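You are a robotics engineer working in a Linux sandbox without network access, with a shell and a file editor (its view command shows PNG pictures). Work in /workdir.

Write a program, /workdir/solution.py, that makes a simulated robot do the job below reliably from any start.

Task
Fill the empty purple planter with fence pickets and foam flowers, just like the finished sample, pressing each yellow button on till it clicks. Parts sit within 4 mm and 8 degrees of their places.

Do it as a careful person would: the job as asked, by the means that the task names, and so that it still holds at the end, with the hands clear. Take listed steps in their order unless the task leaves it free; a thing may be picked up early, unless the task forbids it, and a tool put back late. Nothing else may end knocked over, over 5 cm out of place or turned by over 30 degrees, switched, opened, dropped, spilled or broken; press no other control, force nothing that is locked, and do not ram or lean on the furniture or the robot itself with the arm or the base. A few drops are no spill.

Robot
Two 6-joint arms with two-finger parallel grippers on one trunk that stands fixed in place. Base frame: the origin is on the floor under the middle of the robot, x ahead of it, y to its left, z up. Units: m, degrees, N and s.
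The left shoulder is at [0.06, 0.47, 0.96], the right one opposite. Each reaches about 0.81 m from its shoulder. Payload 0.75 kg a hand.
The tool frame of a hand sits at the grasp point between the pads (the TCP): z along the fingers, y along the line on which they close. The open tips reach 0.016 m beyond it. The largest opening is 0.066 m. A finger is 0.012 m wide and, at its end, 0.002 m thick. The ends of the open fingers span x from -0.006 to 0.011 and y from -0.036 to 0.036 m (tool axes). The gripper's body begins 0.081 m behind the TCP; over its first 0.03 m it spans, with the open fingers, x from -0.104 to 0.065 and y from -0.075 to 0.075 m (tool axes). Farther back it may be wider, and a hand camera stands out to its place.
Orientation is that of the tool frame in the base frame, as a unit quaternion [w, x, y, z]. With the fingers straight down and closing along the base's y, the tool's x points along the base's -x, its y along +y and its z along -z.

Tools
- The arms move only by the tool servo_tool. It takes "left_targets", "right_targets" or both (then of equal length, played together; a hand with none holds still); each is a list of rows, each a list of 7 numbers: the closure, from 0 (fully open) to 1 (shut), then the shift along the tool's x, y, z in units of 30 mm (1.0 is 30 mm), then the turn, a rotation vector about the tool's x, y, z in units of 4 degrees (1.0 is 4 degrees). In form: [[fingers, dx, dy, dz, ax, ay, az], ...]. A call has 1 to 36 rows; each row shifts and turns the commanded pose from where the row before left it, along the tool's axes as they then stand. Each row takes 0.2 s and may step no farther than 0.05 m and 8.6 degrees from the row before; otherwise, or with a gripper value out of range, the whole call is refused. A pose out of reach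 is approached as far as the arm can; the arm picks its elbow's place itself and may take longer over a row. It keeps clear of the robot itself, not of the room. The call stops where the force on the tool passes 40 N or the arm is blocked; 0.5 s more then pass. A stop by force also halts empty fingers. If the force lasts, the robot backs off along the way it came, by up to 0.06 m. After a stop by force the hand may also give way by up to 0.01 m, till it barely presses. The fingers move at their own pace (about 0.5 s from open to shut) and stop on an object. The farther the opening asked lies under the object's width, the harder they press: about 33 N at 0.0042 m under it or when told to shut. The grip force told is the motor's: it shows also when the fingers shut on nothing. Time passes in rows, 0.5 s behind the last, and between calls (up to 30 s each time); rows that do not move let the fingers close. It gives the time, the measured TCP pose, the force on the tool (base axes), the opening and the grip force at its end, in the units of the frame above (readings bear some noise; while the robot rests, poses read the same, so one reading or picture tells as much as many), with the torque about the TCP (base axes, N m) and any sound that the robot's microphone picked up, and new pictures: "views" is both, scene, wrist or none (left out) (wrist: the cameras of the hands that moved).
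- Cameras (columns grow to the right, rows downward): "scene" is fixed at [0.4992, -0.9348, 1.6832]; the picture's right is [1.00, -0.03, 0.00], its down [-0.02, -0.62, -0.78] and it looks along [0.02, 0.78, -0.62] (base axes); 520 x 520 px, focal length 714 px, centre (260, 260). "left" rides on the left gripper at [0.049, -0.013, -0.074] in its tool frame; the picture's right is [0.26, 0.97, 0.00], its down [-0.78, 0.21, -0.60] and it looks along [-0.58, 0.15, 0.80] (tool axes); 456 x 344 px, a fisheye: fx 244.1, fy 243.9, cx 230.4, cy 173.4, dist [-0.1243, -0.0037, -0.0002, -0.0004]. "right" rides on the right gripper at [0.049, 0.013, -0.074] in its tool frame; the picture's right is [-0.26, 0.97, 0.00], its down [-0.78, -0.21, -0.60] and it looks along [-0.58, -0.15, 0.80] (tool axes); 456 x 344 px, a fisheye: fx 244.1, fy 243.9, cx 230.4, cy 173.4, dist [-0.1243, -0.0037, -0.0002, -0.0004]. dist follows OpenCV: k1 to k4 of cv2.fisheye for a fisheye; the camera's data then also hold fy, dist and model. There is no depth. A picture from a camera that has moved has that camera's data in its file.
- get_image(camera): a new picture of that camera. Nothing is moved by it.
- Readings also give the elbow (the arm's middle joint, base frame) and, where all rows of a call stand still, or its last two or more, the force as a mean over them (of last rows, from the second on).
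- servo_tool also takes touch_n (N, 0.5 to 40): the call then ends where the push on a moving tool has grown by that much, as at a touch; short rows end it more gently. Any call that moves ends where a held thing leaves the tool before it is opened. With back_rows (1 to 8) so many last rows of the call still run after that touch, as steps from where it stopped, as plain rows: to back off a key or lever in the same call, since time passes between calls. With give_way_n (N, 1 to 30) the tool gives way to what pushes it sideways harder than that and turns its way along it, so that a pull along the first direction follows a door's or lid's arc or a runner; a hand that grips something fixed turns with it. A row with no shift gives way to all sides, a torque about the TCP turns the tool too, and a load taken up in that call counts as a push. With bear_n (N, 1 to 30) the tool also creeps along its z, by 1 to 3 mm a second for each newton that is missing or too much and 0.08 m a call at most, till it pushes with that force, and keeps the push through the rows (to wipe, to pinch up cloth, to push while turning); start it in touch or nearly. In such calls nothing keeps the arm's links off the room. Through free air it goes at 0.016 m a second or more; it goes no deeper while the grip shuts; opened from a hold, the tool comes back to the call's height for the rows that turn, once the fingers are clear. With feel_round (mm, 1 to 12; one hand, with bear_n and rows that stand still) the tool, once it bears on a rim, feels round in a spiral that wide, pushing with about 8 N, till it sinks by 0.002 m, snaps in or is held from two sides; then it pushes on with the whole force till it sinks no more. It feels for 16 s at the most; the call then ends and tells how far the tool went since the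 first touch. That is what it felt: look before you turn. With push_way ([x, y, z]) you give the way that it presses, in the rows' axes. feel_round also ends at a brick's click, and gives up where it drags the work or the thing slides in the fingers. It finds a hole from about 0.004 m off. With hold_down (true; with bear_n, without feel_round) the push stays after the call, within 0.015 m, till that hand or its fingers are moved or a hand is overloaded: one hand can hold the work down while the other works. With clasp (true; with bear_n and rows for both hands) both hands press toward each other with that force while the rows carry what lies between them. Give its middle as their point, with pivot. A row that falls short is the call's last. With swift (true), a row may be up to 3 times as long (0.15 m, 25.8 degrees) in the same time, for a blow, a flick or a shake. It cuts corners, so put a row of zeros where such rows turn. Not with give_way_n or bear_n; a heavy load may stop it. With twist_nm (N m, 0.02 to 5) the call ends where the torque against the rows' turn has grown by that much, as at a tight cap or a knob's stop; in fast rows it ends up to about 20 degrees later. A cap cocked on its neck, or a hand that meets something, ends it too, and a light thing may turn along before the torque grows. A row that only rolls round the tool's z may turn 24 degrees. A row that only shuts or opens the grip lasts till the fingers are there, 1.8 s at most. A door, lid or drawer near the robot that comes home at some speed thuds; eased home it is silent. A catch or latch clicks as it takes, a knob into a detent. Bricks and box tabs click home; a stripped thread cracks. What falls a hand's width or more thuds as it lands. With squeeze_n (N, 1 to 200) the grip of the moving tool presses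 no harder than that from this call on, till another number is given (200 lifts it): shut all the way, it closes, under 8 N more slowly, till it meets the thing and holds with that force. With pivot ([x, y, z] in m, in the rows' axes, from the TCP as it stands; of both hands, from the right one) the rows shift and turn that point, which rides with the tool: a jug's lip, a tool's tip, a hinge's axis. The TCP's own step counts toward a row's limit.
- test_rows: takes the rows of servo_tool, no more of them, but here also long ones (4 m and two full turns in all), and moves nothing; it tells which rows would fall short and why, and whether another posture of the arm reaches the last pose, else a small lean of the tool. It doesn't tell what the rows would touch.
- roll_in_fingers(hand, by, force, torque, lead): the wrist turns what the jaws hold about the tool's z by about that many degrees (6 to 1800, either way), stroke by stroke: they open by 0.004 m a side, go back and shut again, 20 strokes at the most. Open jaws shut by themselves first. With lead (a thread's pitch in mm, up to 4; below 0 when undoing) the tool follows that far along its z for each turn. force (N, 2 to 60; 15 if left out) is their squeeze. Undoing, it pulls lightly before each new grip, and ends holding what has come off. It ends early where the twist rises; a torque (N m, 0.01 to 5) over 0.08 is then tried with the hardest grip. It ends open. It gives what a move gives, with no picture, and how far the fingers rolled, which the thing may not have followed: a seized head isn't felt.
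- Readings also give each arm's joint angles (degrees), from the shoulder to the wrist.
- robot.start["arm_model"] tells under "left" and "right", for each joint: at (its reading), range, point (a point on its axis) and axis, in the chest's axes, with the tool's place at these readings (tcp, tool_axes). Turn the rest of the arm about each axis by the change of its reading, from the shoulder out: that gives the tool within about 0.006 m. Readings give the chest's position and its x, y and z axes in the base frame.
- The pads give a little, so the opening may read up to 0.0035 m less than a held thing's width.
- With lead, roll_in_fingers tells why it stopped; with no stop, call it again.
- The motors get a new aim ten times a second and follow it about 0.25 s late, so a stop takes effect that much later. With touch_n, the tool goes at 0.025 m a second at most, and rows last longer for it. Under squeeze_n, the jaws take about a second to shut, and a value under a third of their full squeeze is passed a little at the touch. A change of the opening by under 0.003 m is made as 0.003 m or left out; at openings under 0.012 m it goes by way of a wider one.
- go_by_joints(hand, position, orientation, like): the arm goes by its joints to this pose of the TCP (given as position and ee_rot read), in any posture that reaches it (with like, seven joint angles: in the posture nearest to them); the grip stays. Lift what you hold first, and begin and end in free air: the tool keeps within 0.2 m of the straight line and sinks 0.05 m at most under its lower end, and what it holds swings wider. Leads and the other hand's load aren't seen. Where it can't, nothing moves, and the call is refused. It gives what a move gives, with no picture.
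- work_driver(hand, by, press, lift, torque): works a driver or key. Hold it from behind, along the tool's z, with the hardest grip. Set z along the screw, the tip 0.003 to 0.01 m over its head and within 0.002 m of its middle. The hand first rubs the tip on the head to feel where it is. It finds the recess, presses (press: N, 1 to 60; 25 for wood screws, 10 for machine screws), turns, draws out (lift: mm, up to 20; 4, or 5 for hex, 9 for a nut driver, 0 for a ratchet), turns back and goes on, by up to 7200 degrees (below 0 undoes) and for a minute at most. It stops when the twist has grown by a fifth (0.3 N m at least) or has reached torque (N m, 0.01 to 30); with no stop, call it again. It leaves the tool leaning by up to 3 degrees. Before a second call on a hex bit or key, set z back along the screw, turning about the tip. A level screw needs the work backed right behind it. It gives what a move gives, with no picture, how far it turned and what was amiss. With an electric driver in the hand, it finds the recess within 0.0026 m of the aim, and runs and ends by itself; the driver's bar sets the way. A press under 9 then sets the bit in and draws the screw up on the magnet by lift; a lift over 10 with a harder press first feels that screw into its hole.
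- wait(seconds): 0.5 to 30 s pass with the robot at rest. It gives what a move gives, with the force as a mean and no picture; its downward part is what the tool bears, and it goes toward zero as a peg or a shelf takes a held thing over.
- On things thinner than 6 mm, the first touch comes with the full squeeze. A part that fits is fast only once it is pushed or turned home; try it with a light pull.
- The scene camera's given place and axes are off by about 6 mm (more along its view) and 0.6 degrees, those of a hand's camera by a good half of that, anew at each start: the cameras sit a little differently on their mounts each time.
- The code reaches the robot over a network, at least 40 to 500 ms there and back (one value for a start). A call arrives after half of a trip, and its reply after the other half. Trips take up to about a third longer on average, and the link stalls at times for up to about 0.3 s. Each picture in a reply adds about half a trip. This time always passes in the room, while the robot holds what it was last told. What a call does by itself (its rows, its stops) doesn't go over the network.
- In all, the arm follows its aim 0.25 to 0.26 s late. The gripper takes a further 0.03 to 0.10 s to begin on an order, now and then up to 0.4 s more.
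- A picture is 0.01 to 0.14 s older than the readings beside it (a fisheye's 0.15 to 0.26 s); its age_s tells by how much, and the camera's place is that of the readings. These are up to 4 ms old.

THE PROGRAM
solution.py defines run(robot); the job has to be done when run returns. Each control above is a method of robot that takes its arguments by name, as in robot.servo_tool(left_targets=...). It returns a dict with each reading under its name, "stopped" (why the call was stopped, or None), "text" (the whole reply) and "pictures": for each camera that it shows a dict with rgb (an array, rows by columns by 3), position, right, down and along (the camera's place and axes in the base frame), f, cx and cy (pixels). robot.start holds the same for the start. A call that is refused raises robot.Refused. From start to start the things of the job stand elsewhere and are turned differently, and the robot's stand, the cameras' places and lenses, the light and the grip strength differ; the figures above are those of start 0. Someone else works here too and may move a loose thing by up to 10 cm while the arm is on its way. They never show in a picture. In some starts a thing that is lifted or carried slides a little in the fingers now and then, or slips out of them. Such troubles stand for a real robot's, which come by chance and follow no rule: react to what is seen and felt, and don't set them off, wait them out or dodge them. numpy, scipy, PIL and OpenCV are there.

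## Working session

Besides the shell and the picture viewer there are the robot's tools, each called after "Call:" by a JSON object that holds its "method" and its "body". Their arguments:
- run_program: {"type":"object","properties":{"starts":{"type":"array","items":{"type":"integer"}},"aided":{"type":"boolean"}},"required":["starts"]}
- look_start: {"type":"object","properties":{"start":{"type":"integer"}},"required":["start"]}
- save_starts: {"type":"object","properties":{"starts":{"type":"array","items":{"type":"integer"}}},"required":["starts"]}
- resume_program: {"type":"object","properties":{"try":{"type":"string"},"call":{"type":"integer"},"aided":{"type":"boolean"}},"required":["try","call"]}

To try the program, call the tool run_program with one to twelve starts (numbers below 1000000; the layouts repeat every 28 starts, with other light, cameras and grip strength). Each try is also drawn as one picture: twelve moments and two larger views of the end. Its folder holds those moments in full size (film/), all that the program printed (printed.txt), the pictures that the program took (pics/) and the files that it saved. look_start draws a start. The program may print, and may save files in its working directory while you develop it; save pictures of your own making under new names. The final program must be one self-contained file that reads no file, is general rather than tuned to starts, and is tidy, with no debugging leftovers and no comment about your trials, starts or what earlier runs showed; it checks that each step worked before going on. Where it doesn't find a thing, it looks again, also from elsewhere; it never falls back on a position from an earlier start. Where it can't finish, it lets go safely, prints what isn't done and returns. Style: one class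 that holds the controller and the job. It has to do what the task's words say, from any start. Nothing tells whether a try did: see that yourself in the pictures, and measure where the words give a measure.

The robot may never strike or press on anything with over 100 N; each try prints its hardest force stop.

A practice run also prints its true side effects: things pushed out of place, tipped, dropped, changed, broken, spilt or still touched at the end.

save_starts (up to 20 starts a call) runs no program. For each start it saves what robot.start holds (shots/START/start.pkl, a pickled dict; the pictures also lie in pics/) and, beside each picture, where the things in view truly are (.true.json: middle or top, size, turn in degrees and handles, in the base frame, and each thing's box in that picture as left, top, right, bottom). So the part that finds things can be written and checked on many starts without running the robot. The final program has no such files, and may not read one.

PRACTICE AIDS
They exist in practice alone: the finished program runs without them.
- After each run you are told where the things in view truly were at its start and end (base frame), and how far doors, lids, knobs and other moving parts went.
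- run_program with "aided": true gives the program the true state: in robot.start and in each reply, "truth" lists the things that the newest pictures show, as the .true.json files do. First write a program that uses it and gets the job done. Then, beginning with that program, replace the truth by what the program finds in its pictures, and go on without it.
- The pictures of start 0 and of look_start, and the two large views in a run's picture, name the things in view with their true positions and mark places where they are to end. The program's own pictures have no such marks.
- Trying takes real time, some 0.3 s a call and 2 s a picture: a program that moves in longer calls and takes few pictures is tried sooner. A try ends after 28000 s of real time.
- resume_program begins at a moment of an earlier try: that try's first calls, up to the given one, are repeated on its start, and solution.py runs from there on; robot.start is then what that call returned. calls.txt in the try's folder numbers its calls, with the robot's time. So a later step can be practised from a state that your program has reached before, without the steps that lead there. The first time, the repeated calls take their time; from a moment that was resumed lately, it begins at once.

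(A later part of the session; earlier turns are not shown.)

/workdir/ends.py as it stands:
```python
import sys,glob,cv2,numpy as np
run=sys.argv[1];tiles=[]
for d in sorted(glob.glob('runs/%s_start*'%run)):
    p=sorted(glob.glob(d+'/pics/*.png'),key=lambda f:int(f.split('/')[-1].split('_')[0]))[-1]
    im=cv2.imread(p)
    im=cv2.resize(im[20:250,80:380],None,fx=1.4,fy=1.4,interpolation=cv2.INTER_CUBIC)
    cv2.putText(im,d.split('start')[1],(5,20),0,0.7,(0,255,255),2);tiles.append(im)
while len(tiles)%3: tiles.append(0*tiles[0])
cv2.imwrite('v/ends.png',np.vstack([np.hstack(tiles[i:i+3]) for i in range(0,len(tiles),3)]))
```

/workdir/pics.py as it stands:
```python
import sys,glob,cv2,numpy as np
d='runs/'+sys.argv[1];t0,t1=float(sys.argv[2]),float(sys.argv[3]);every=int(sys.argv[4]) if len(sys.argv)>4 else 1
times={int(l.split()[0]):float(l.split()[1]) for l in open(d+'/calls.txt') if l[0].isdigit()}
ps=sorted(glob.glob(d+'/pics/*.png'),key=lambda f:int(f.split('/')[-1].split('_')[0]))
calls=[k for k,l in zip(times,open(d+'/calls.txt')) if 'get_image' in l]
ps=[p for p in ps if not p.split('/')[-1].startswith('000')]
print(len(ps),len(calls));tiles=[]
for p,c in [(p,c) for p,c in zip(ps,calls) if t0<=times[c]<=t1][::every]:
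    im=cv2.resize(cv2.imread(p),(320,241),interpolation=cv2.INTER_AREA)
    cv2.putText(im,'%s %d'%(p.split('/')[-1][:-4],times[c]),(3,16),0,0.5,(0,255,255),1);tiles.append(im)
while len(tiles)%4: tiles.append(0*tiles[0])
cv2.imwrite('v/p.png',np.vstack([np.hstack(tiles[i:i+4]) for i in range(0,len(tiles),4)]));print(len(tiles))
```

View /workdir/v/p1040.png

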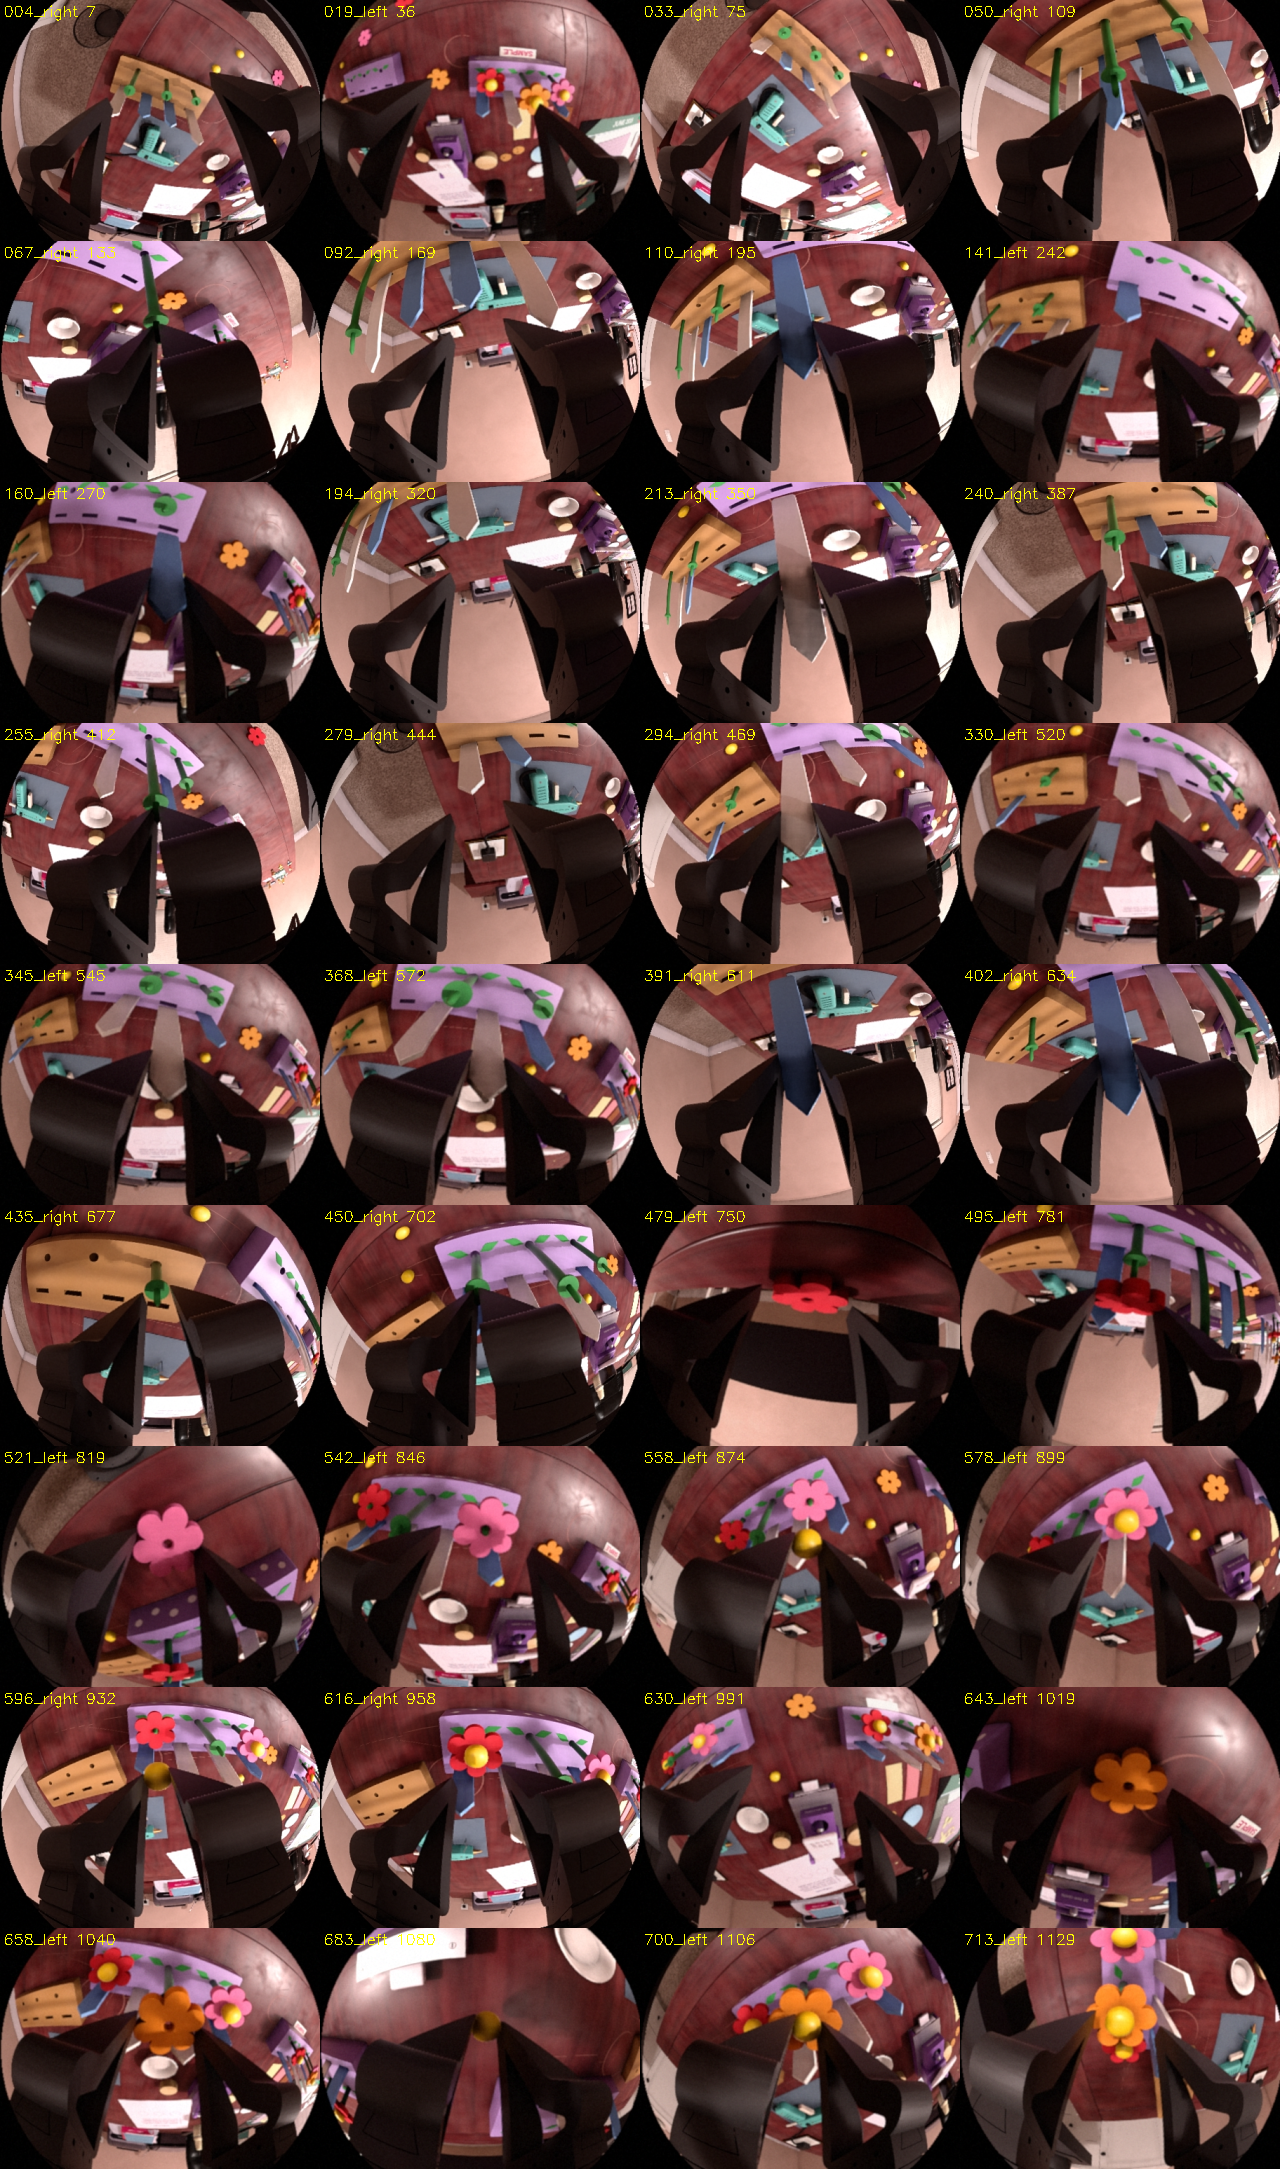

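```bash
cd /workdir && sed -n '1015,1030p;1835,1853p;2072,2086p;2148,2162p' solution.py | cut -c1-170
```

```text
        rows = np.array(rows + [[arm.closure] + [0] * 6] * still, float).tolist()
        for first in range(0, len(rows), 36):
            reply = self.robot.servo_tool(**{hand + "_targets": rows[first:first + 36]}, views="none", **options)
            self.absorb_readings(reply)
            self.clicks += "snap" in reply["text"] or "click" in reply["text"]
            if "commanded pose is now the measured" in reply["text"]:
                arm.command, arm.sense, arm.adrift = self.read_pose(reply, hand), np.zeros(6), False
            elif reply["stopped"] or "out of reach" in reply["text"]:  # where the command has ended isn't told
                arm.command, arm.sense, arm.adrift = self.resting_command(hand), np.zeros(6), True
                reply = dict(reply, stopped=reply["stopped"] or "out of reach")
            if reply["stopped"]:
                if arm.held and "left the tool" in reply["stopped"]:
                    raise self.lose(arm.held)
                break
        # A joint that has moved trails its command by its friction, which tells the middle of its dead band.
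        lead, moves = self.lead(hand), arm.joints - before
        def sight(view):
            found = self.locate(view, part)
            moved = twist_between(planned, self.pose_of(part))
            if np.linalg.norm(moved[:2]) > 14 or abs(moved[5]) > 12 * DEG:
                raise Setback("the %s has moved" % part.kind, False)
            return found

        self.grip(hand, move.grasp.opening)
        seen = sight(self.sight_rack(hand, part, lambda: self.lookout(hand, aim(), apply(self.pose_of(part), touch))))
        rise = bulk_of(part.kind, self.pose_of(part))[:, 2].max() + 20 - self.lowest_point(hand, aim())[2]
        if seen != 0 or part.sunk:
            self.travel(hand, shifted(aim(), rise * UP))
            closer = sight(self.observe(hand, part))
            seen = seen if closer is None else closer
        if not seen and not part.sunk:  # in a rack the fingers will tell
            self.ghosts.append((part.kind, apply(planned, PARTS[part.kind][0] / 2 * UP)[:2]))
            raise self.lose(part)
        self.require(self.glide(hand, shifted(aim(), rise * UP)))
        self.settle(hand, move.grasp.pad, apply(self.pose_of(part), touch) + rise * UP, 1.2, 3)
            tool = self.holding_pose(hand, goal, spin)
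            return shifted(tool, tip() + height * UP - apply(tool, part.pose[:3, 3]))

        offsets = [(0, 0), (0, 0), (1.4, 0), (-1.4, 0), (0, 1.2), (0, -1.2), (2.4, 0), (-2.4, 0)]
        for attempt, offset in enumerate(offsets):
            for pose in self.pin_lookouts(hand, over, tip()):
                self.travel(hand, pose)
                view = self.observe(hand, goal)
                if self.locate_pin(view, stem, goal.below.part) if part.kind == "button" else self.locate(view, stem):
                    break
            else:
                if not self.is_there(hand, goal.below.part, missed=True):
                    raise self.lose(goal.below.part)
            self.travel(hand, over(11))
            self.observe(hand, goal)
        def spin():
            (cost, turn), = self.best_spins(hand, [spot])
            if not np.isfinite(cost):
                raise Setback("the hand has no room", False)
            return turn

        self.sight_rack(hand, spot, lambda: self.lookout(hand, self.holding_pose(hand, spot, spin()),
                                                         apply(self.spot_pose(spot), spot.sunk * UP)))
        (self.lay_down if spot.carrier is None else self.seat if spot.sunk else self.thread)(hand, spot, spin())
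        self.let_go(hand, spot)
        if not self.locate(self.observe(hand, spot), part) and not (part.kind == "button" and spot.carrier):
            if not self.is_there(hand, part):
                raise self.lose(part)

    def lean_of(self, goal):
```

```bash
cd /workdir && python3 pics.py 056_start1040 955 1022 1 && cp v/p.png v/a.png; python3 - <<'E'
import cv2
im=cv2.imread('/workdir/v/p1044.png');cv2.imwrite('/workdir/v/b.png',im[241*5:])
E
```

```text
178 178
12
```

View /workdir/v/a.png

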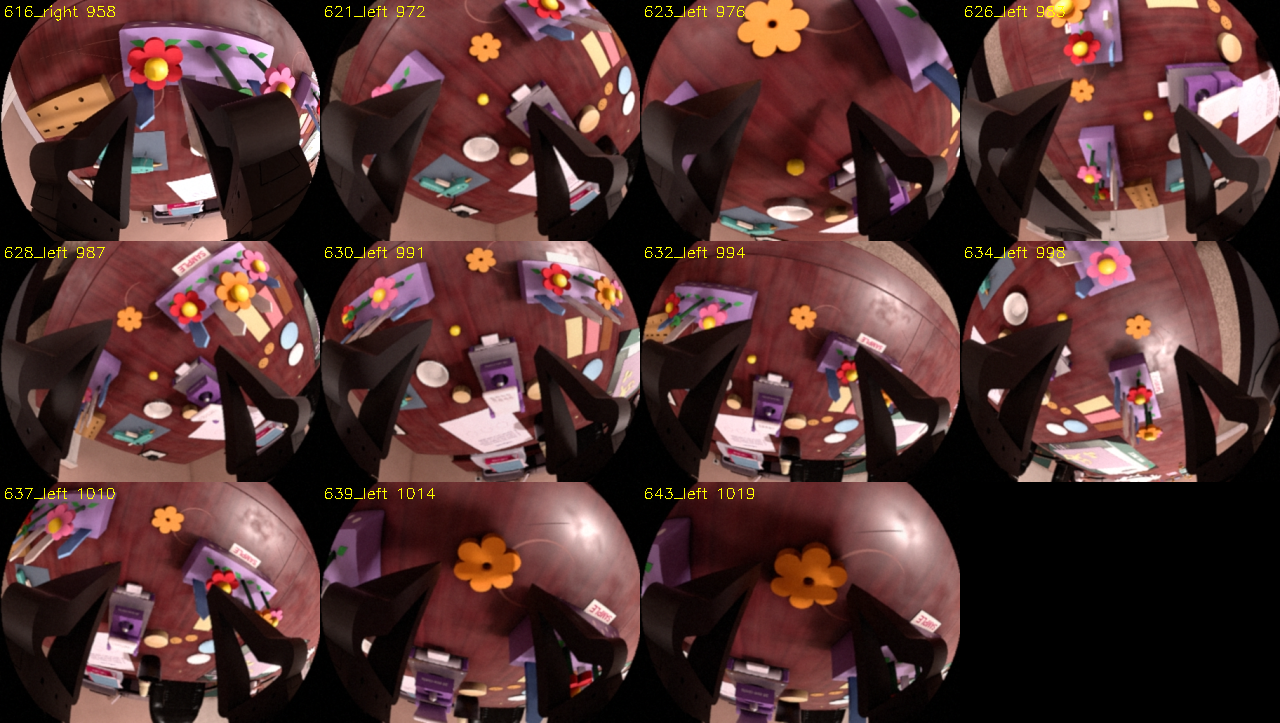

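View /workdir/v/b.png

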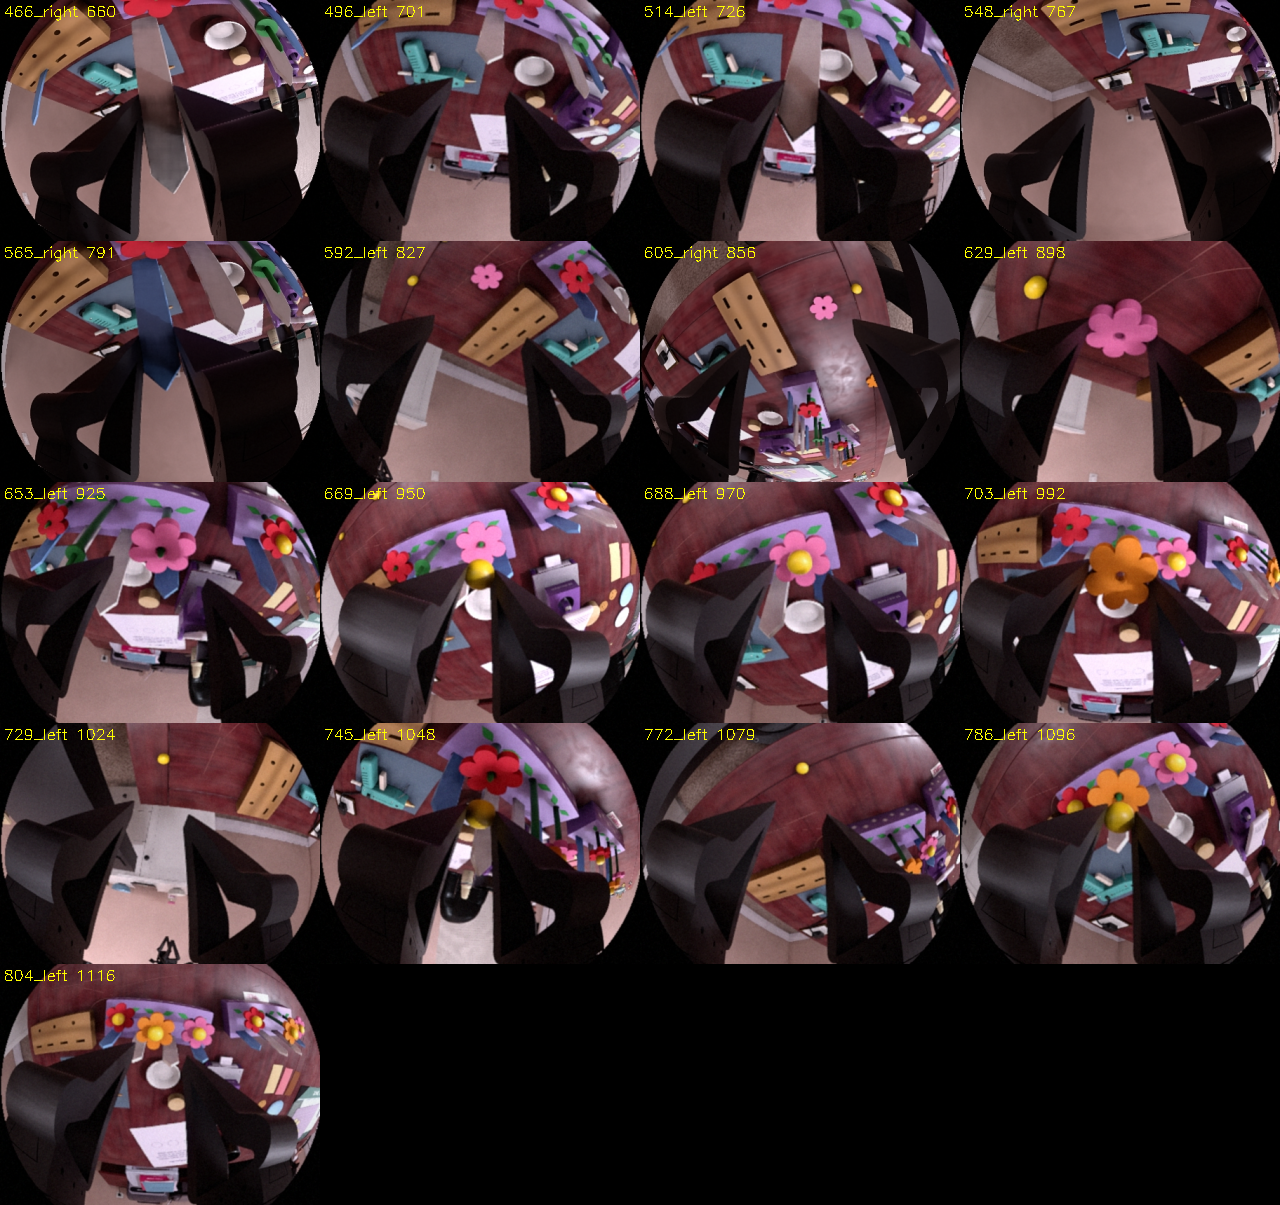

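```bash
cd /workdir && python3 pics.py 057_start1049 0 2000 4 && cp v/p.png v/a.png; python3 pics.py 057_start1051 0 2000 4 && cp v/p.png v/b.png; python3 - <<'E'
import cv2
for n in 'ab':
    im=cv2.imread('/workdir/v/%s.png'%n);print(im.shape);cv2.imwrite('/workdir/v/%s.png'%n,cv2.resize(im,None,fx=.7,fy=.7,interpolation=cv2.INTER_AREA))
E
ls runs/056_start1042; grep -v -E "servo_tool$|get_image$" runs/056_start1042/calls.txt | head
```

```text
172 172
44
186 186
48
(2651, 1280, 3)
(2892, 1280, 3)
calls.txt
film
film.png
pics
printed.txt
solution.py
```

View /workdir/v/a.png

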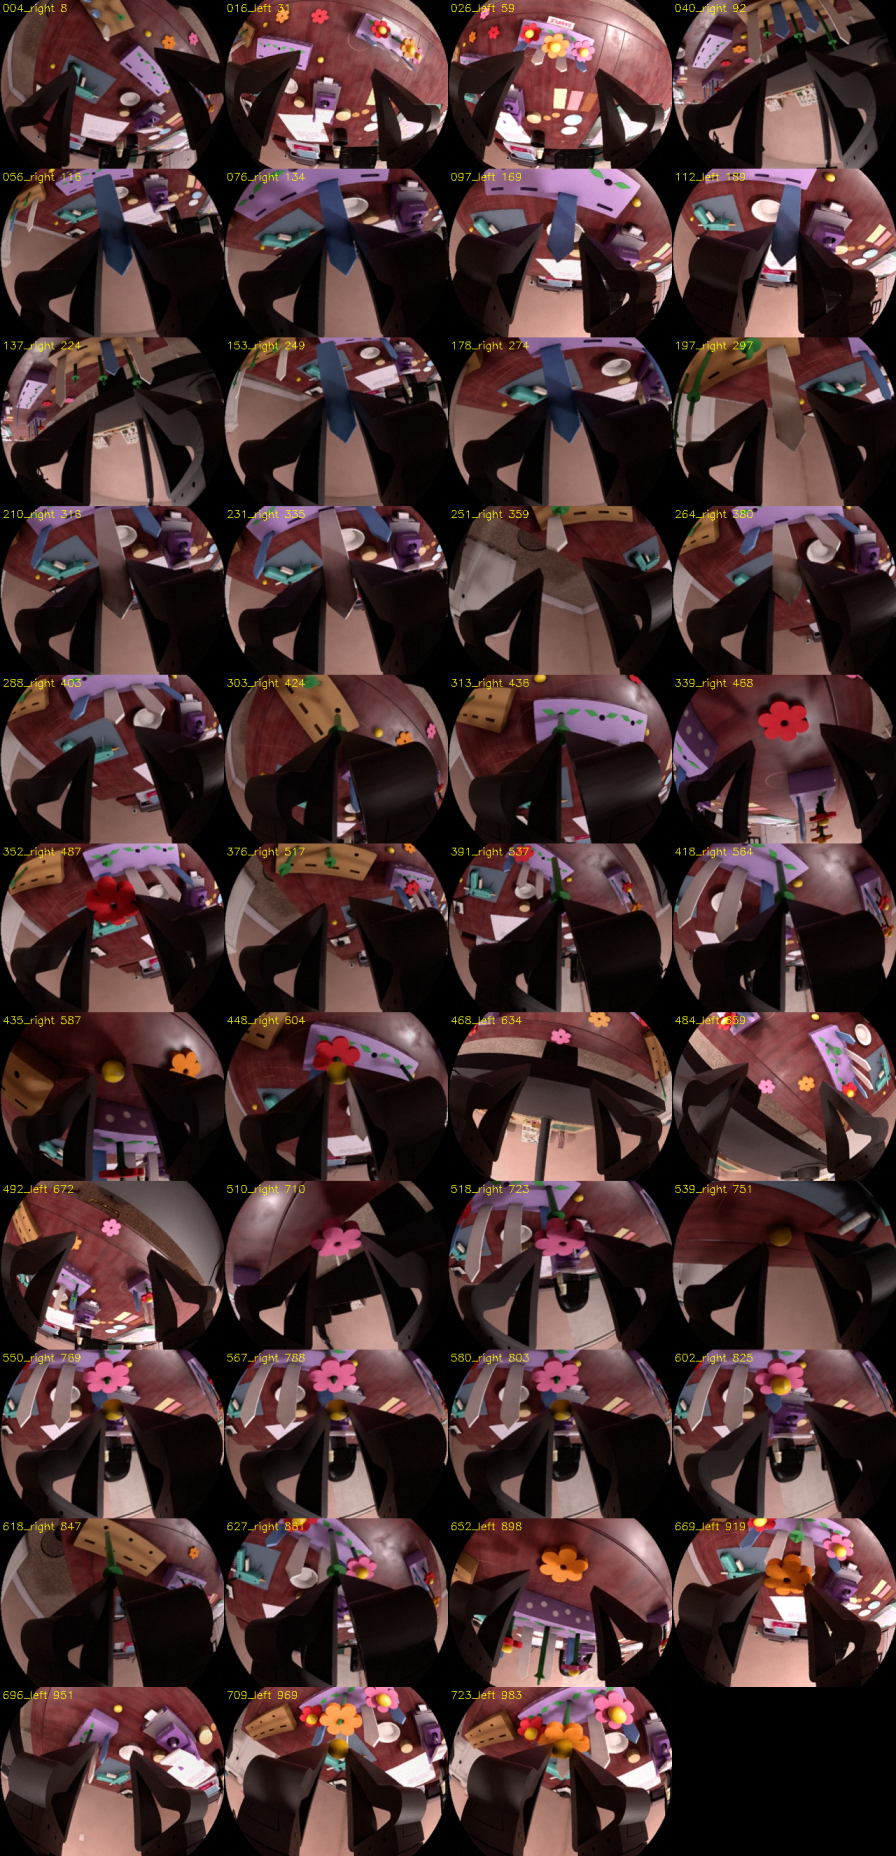

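View /workdir/v/b.png

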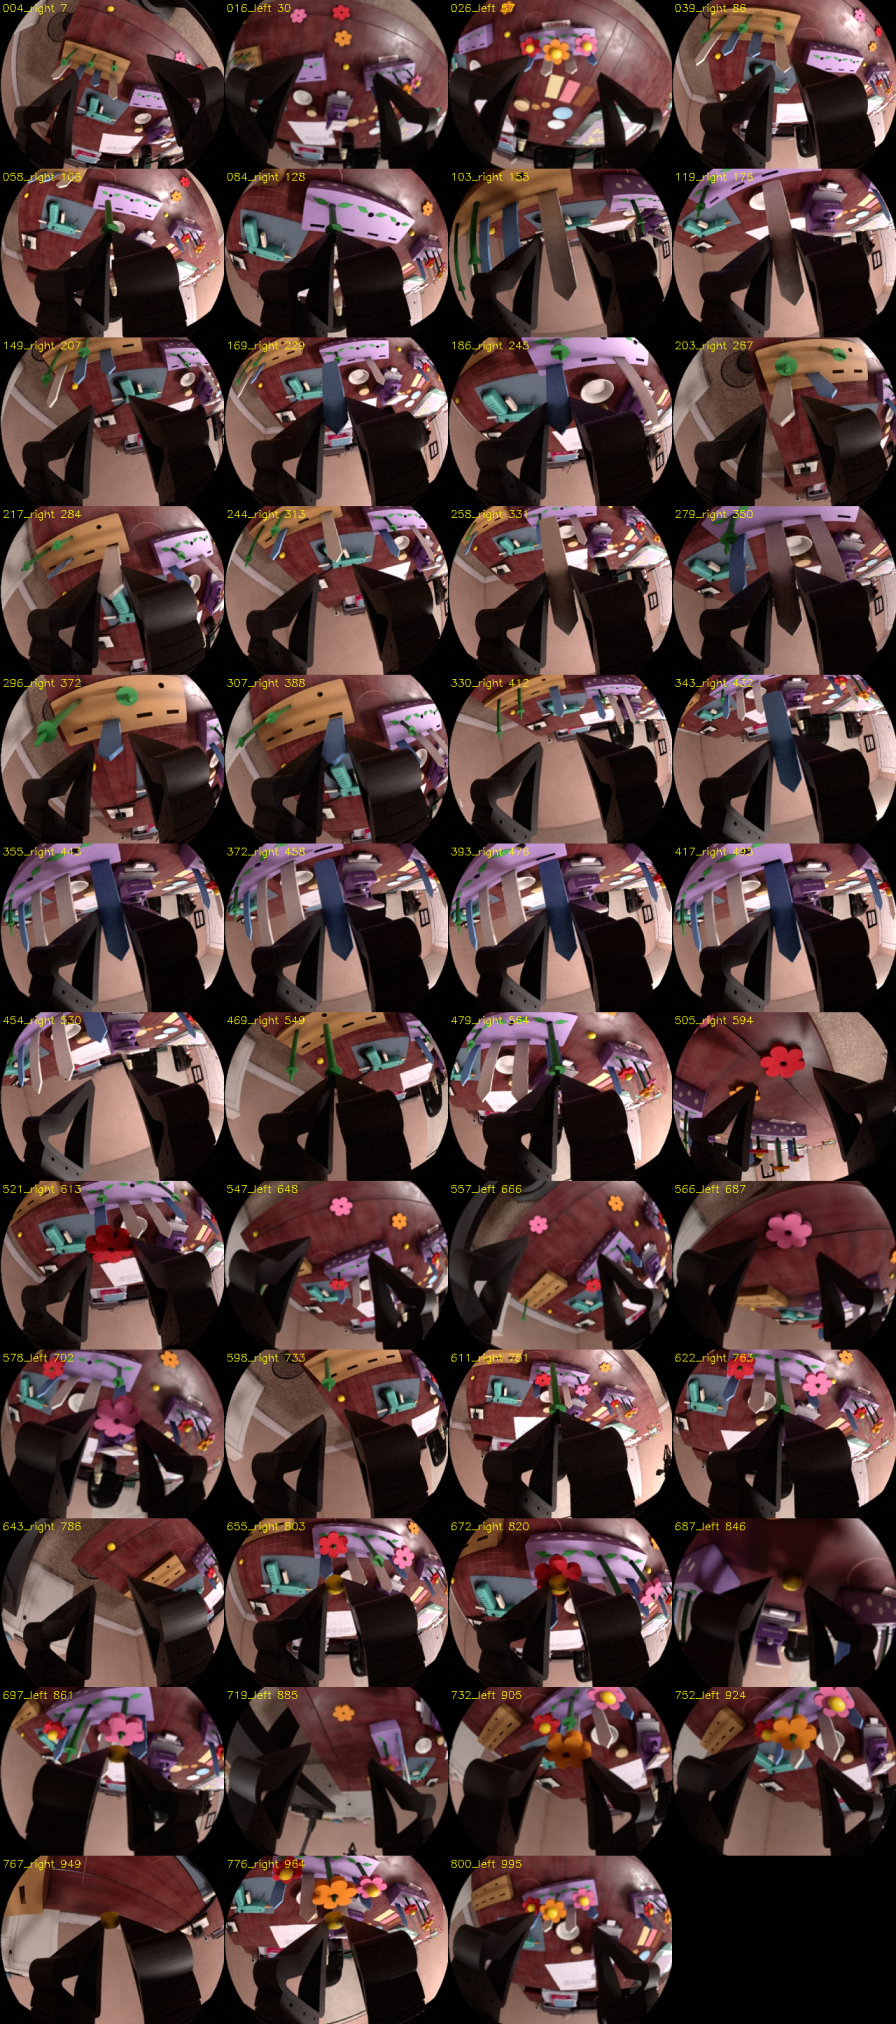

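```bash
cd /workdir && python3 - <<'E'
import subprocess,cv2,numpy as np
rows=[]
for r,a,b in (('056_start1044',812,850),('057_start1049',622,662),('057_start1051',622,662)):
    subprocess.run(['python3','pics.py',r,str(a),str(b),'1']);im=cv2.imread('v/p.png');rows.append(im[:482])
cv2.imwrite('v/a.png',cv2.resize(np.vstack(rows),None,fx=.8,fy=.8,interpolation=cv2.INTER_AREA))
E
python3 pics.py 056_start1042 0 2000 4 && python3 -c "
import cv2
im=cv2.imread('v/p.png');cv2.imwrite('v/b.png',cv2.resize(im,None,fx=.7,fy=.7,interpolation=cv2.INTER_AREA))"; python3 ends.py 056; cp v/ends.png v/e56.png; python3 ends.py 057; python3 -c "
import cv2,numpy as np
im=np.vstack([cv2.imread('v/e56.png'),cv2.imread('v/ends.png')]);cv2.imwrite('v/e.png',cv2.resize(im,None,fx=.85,fy=.85,interpolation=cv2.INTER_AREA))"
```

```text
182 182
4
172 172
8
186 186
4
195 195
52
```

View /workdir/v/a.png

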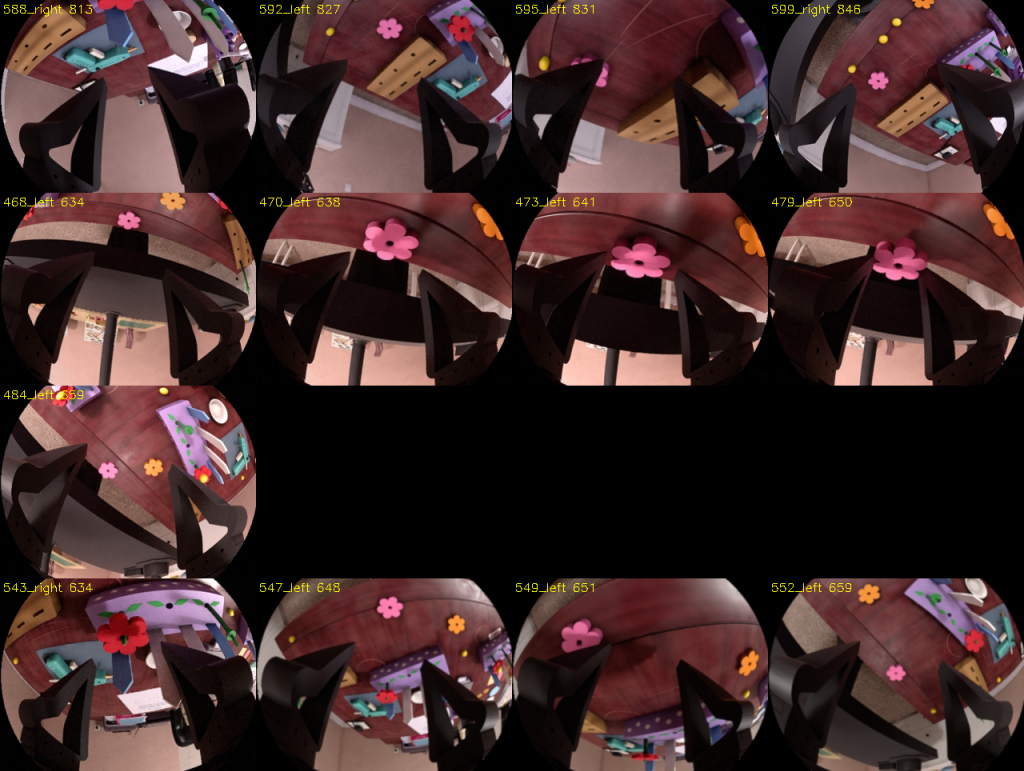

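View /workdir/v/b.png

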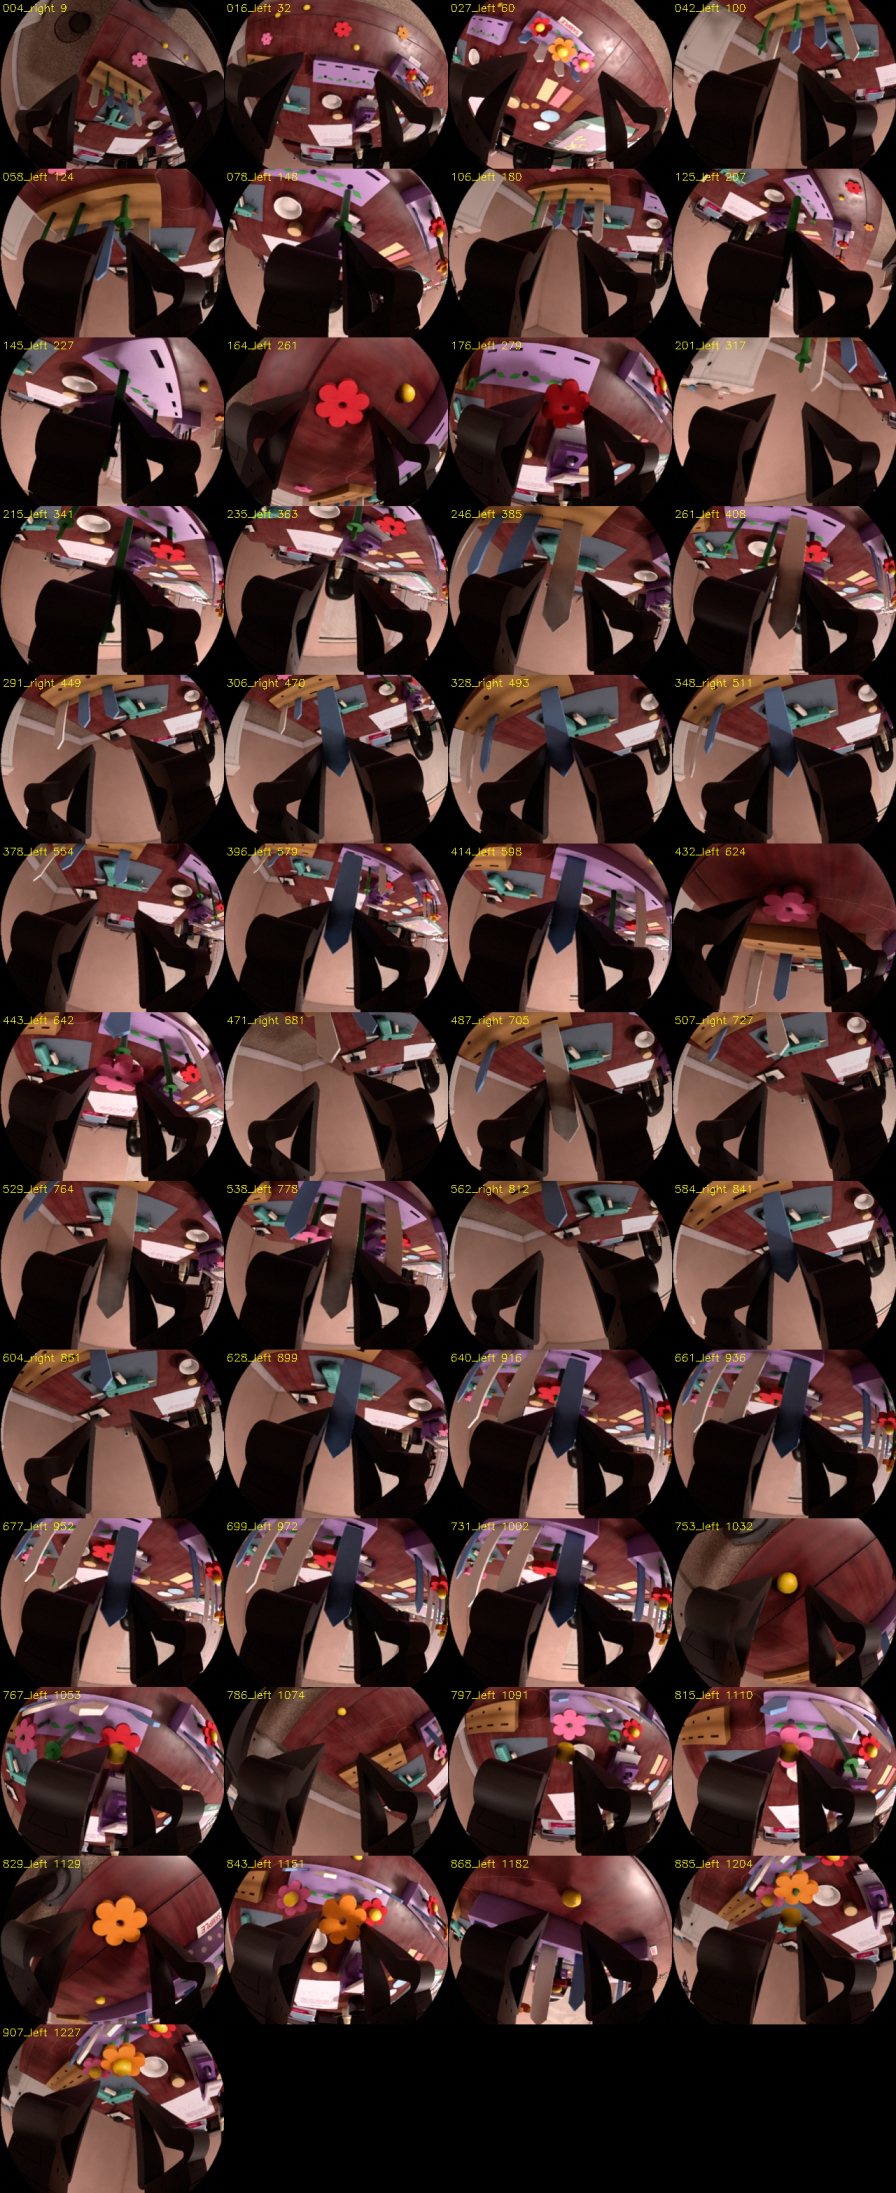

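View /workdir/v/e.png

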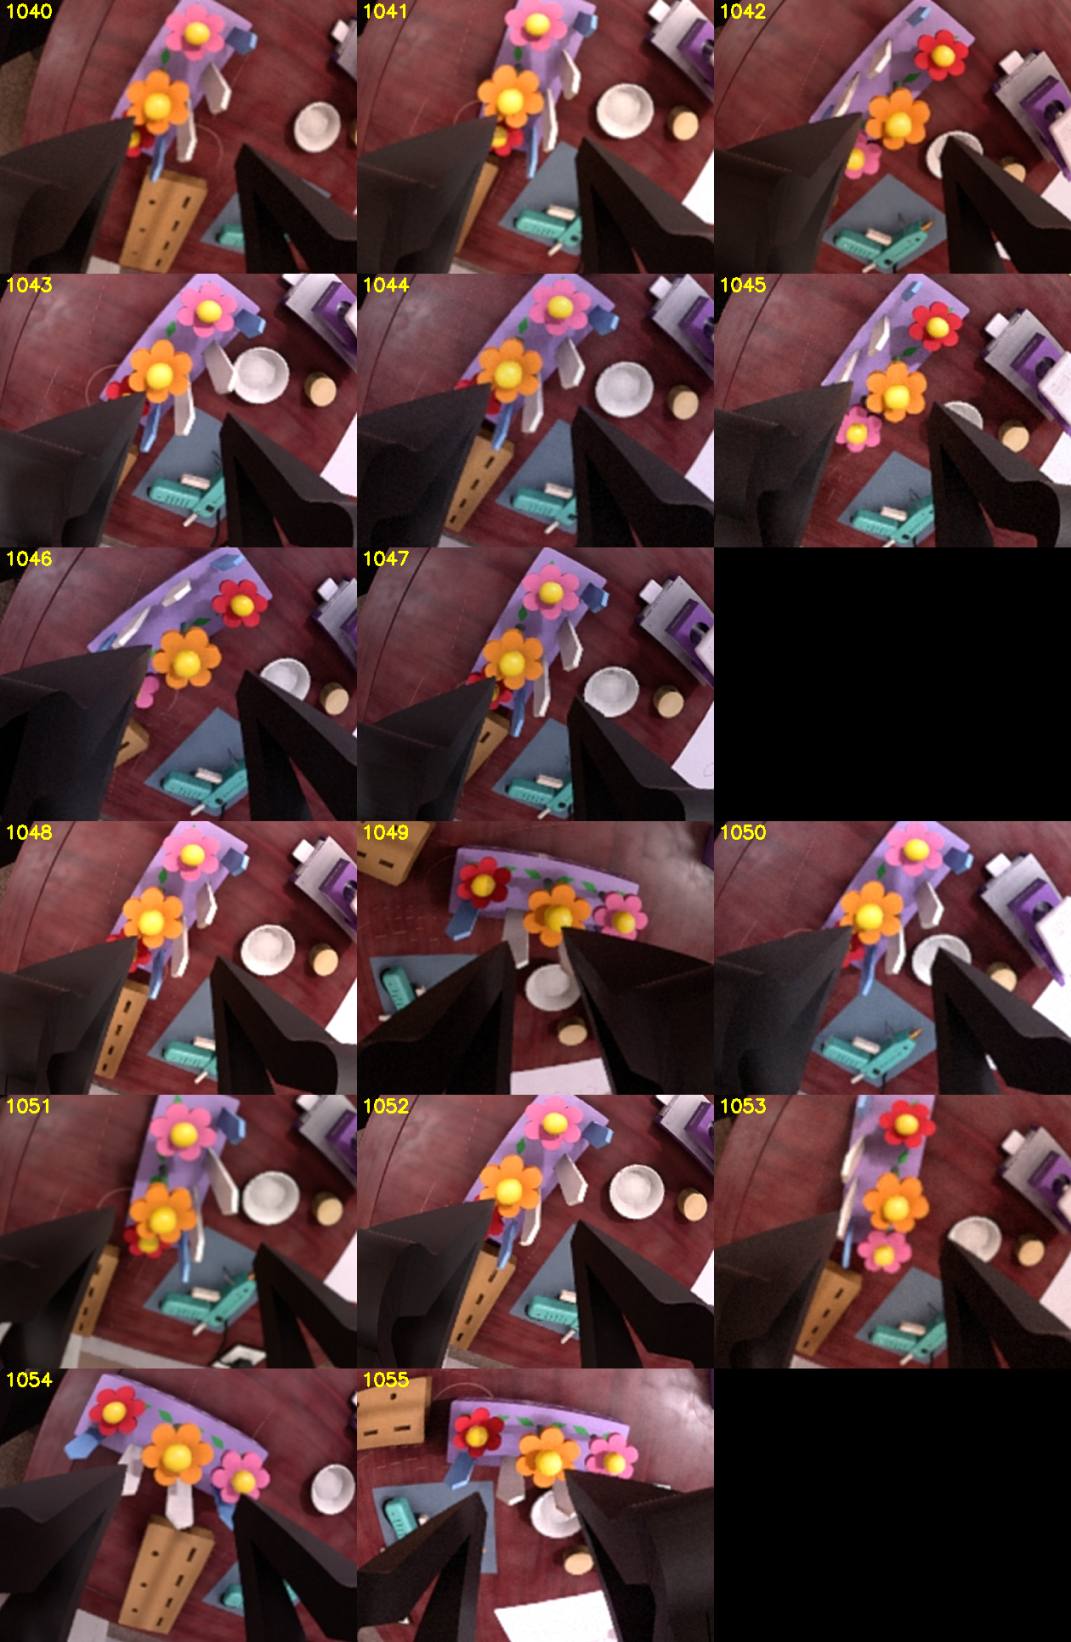

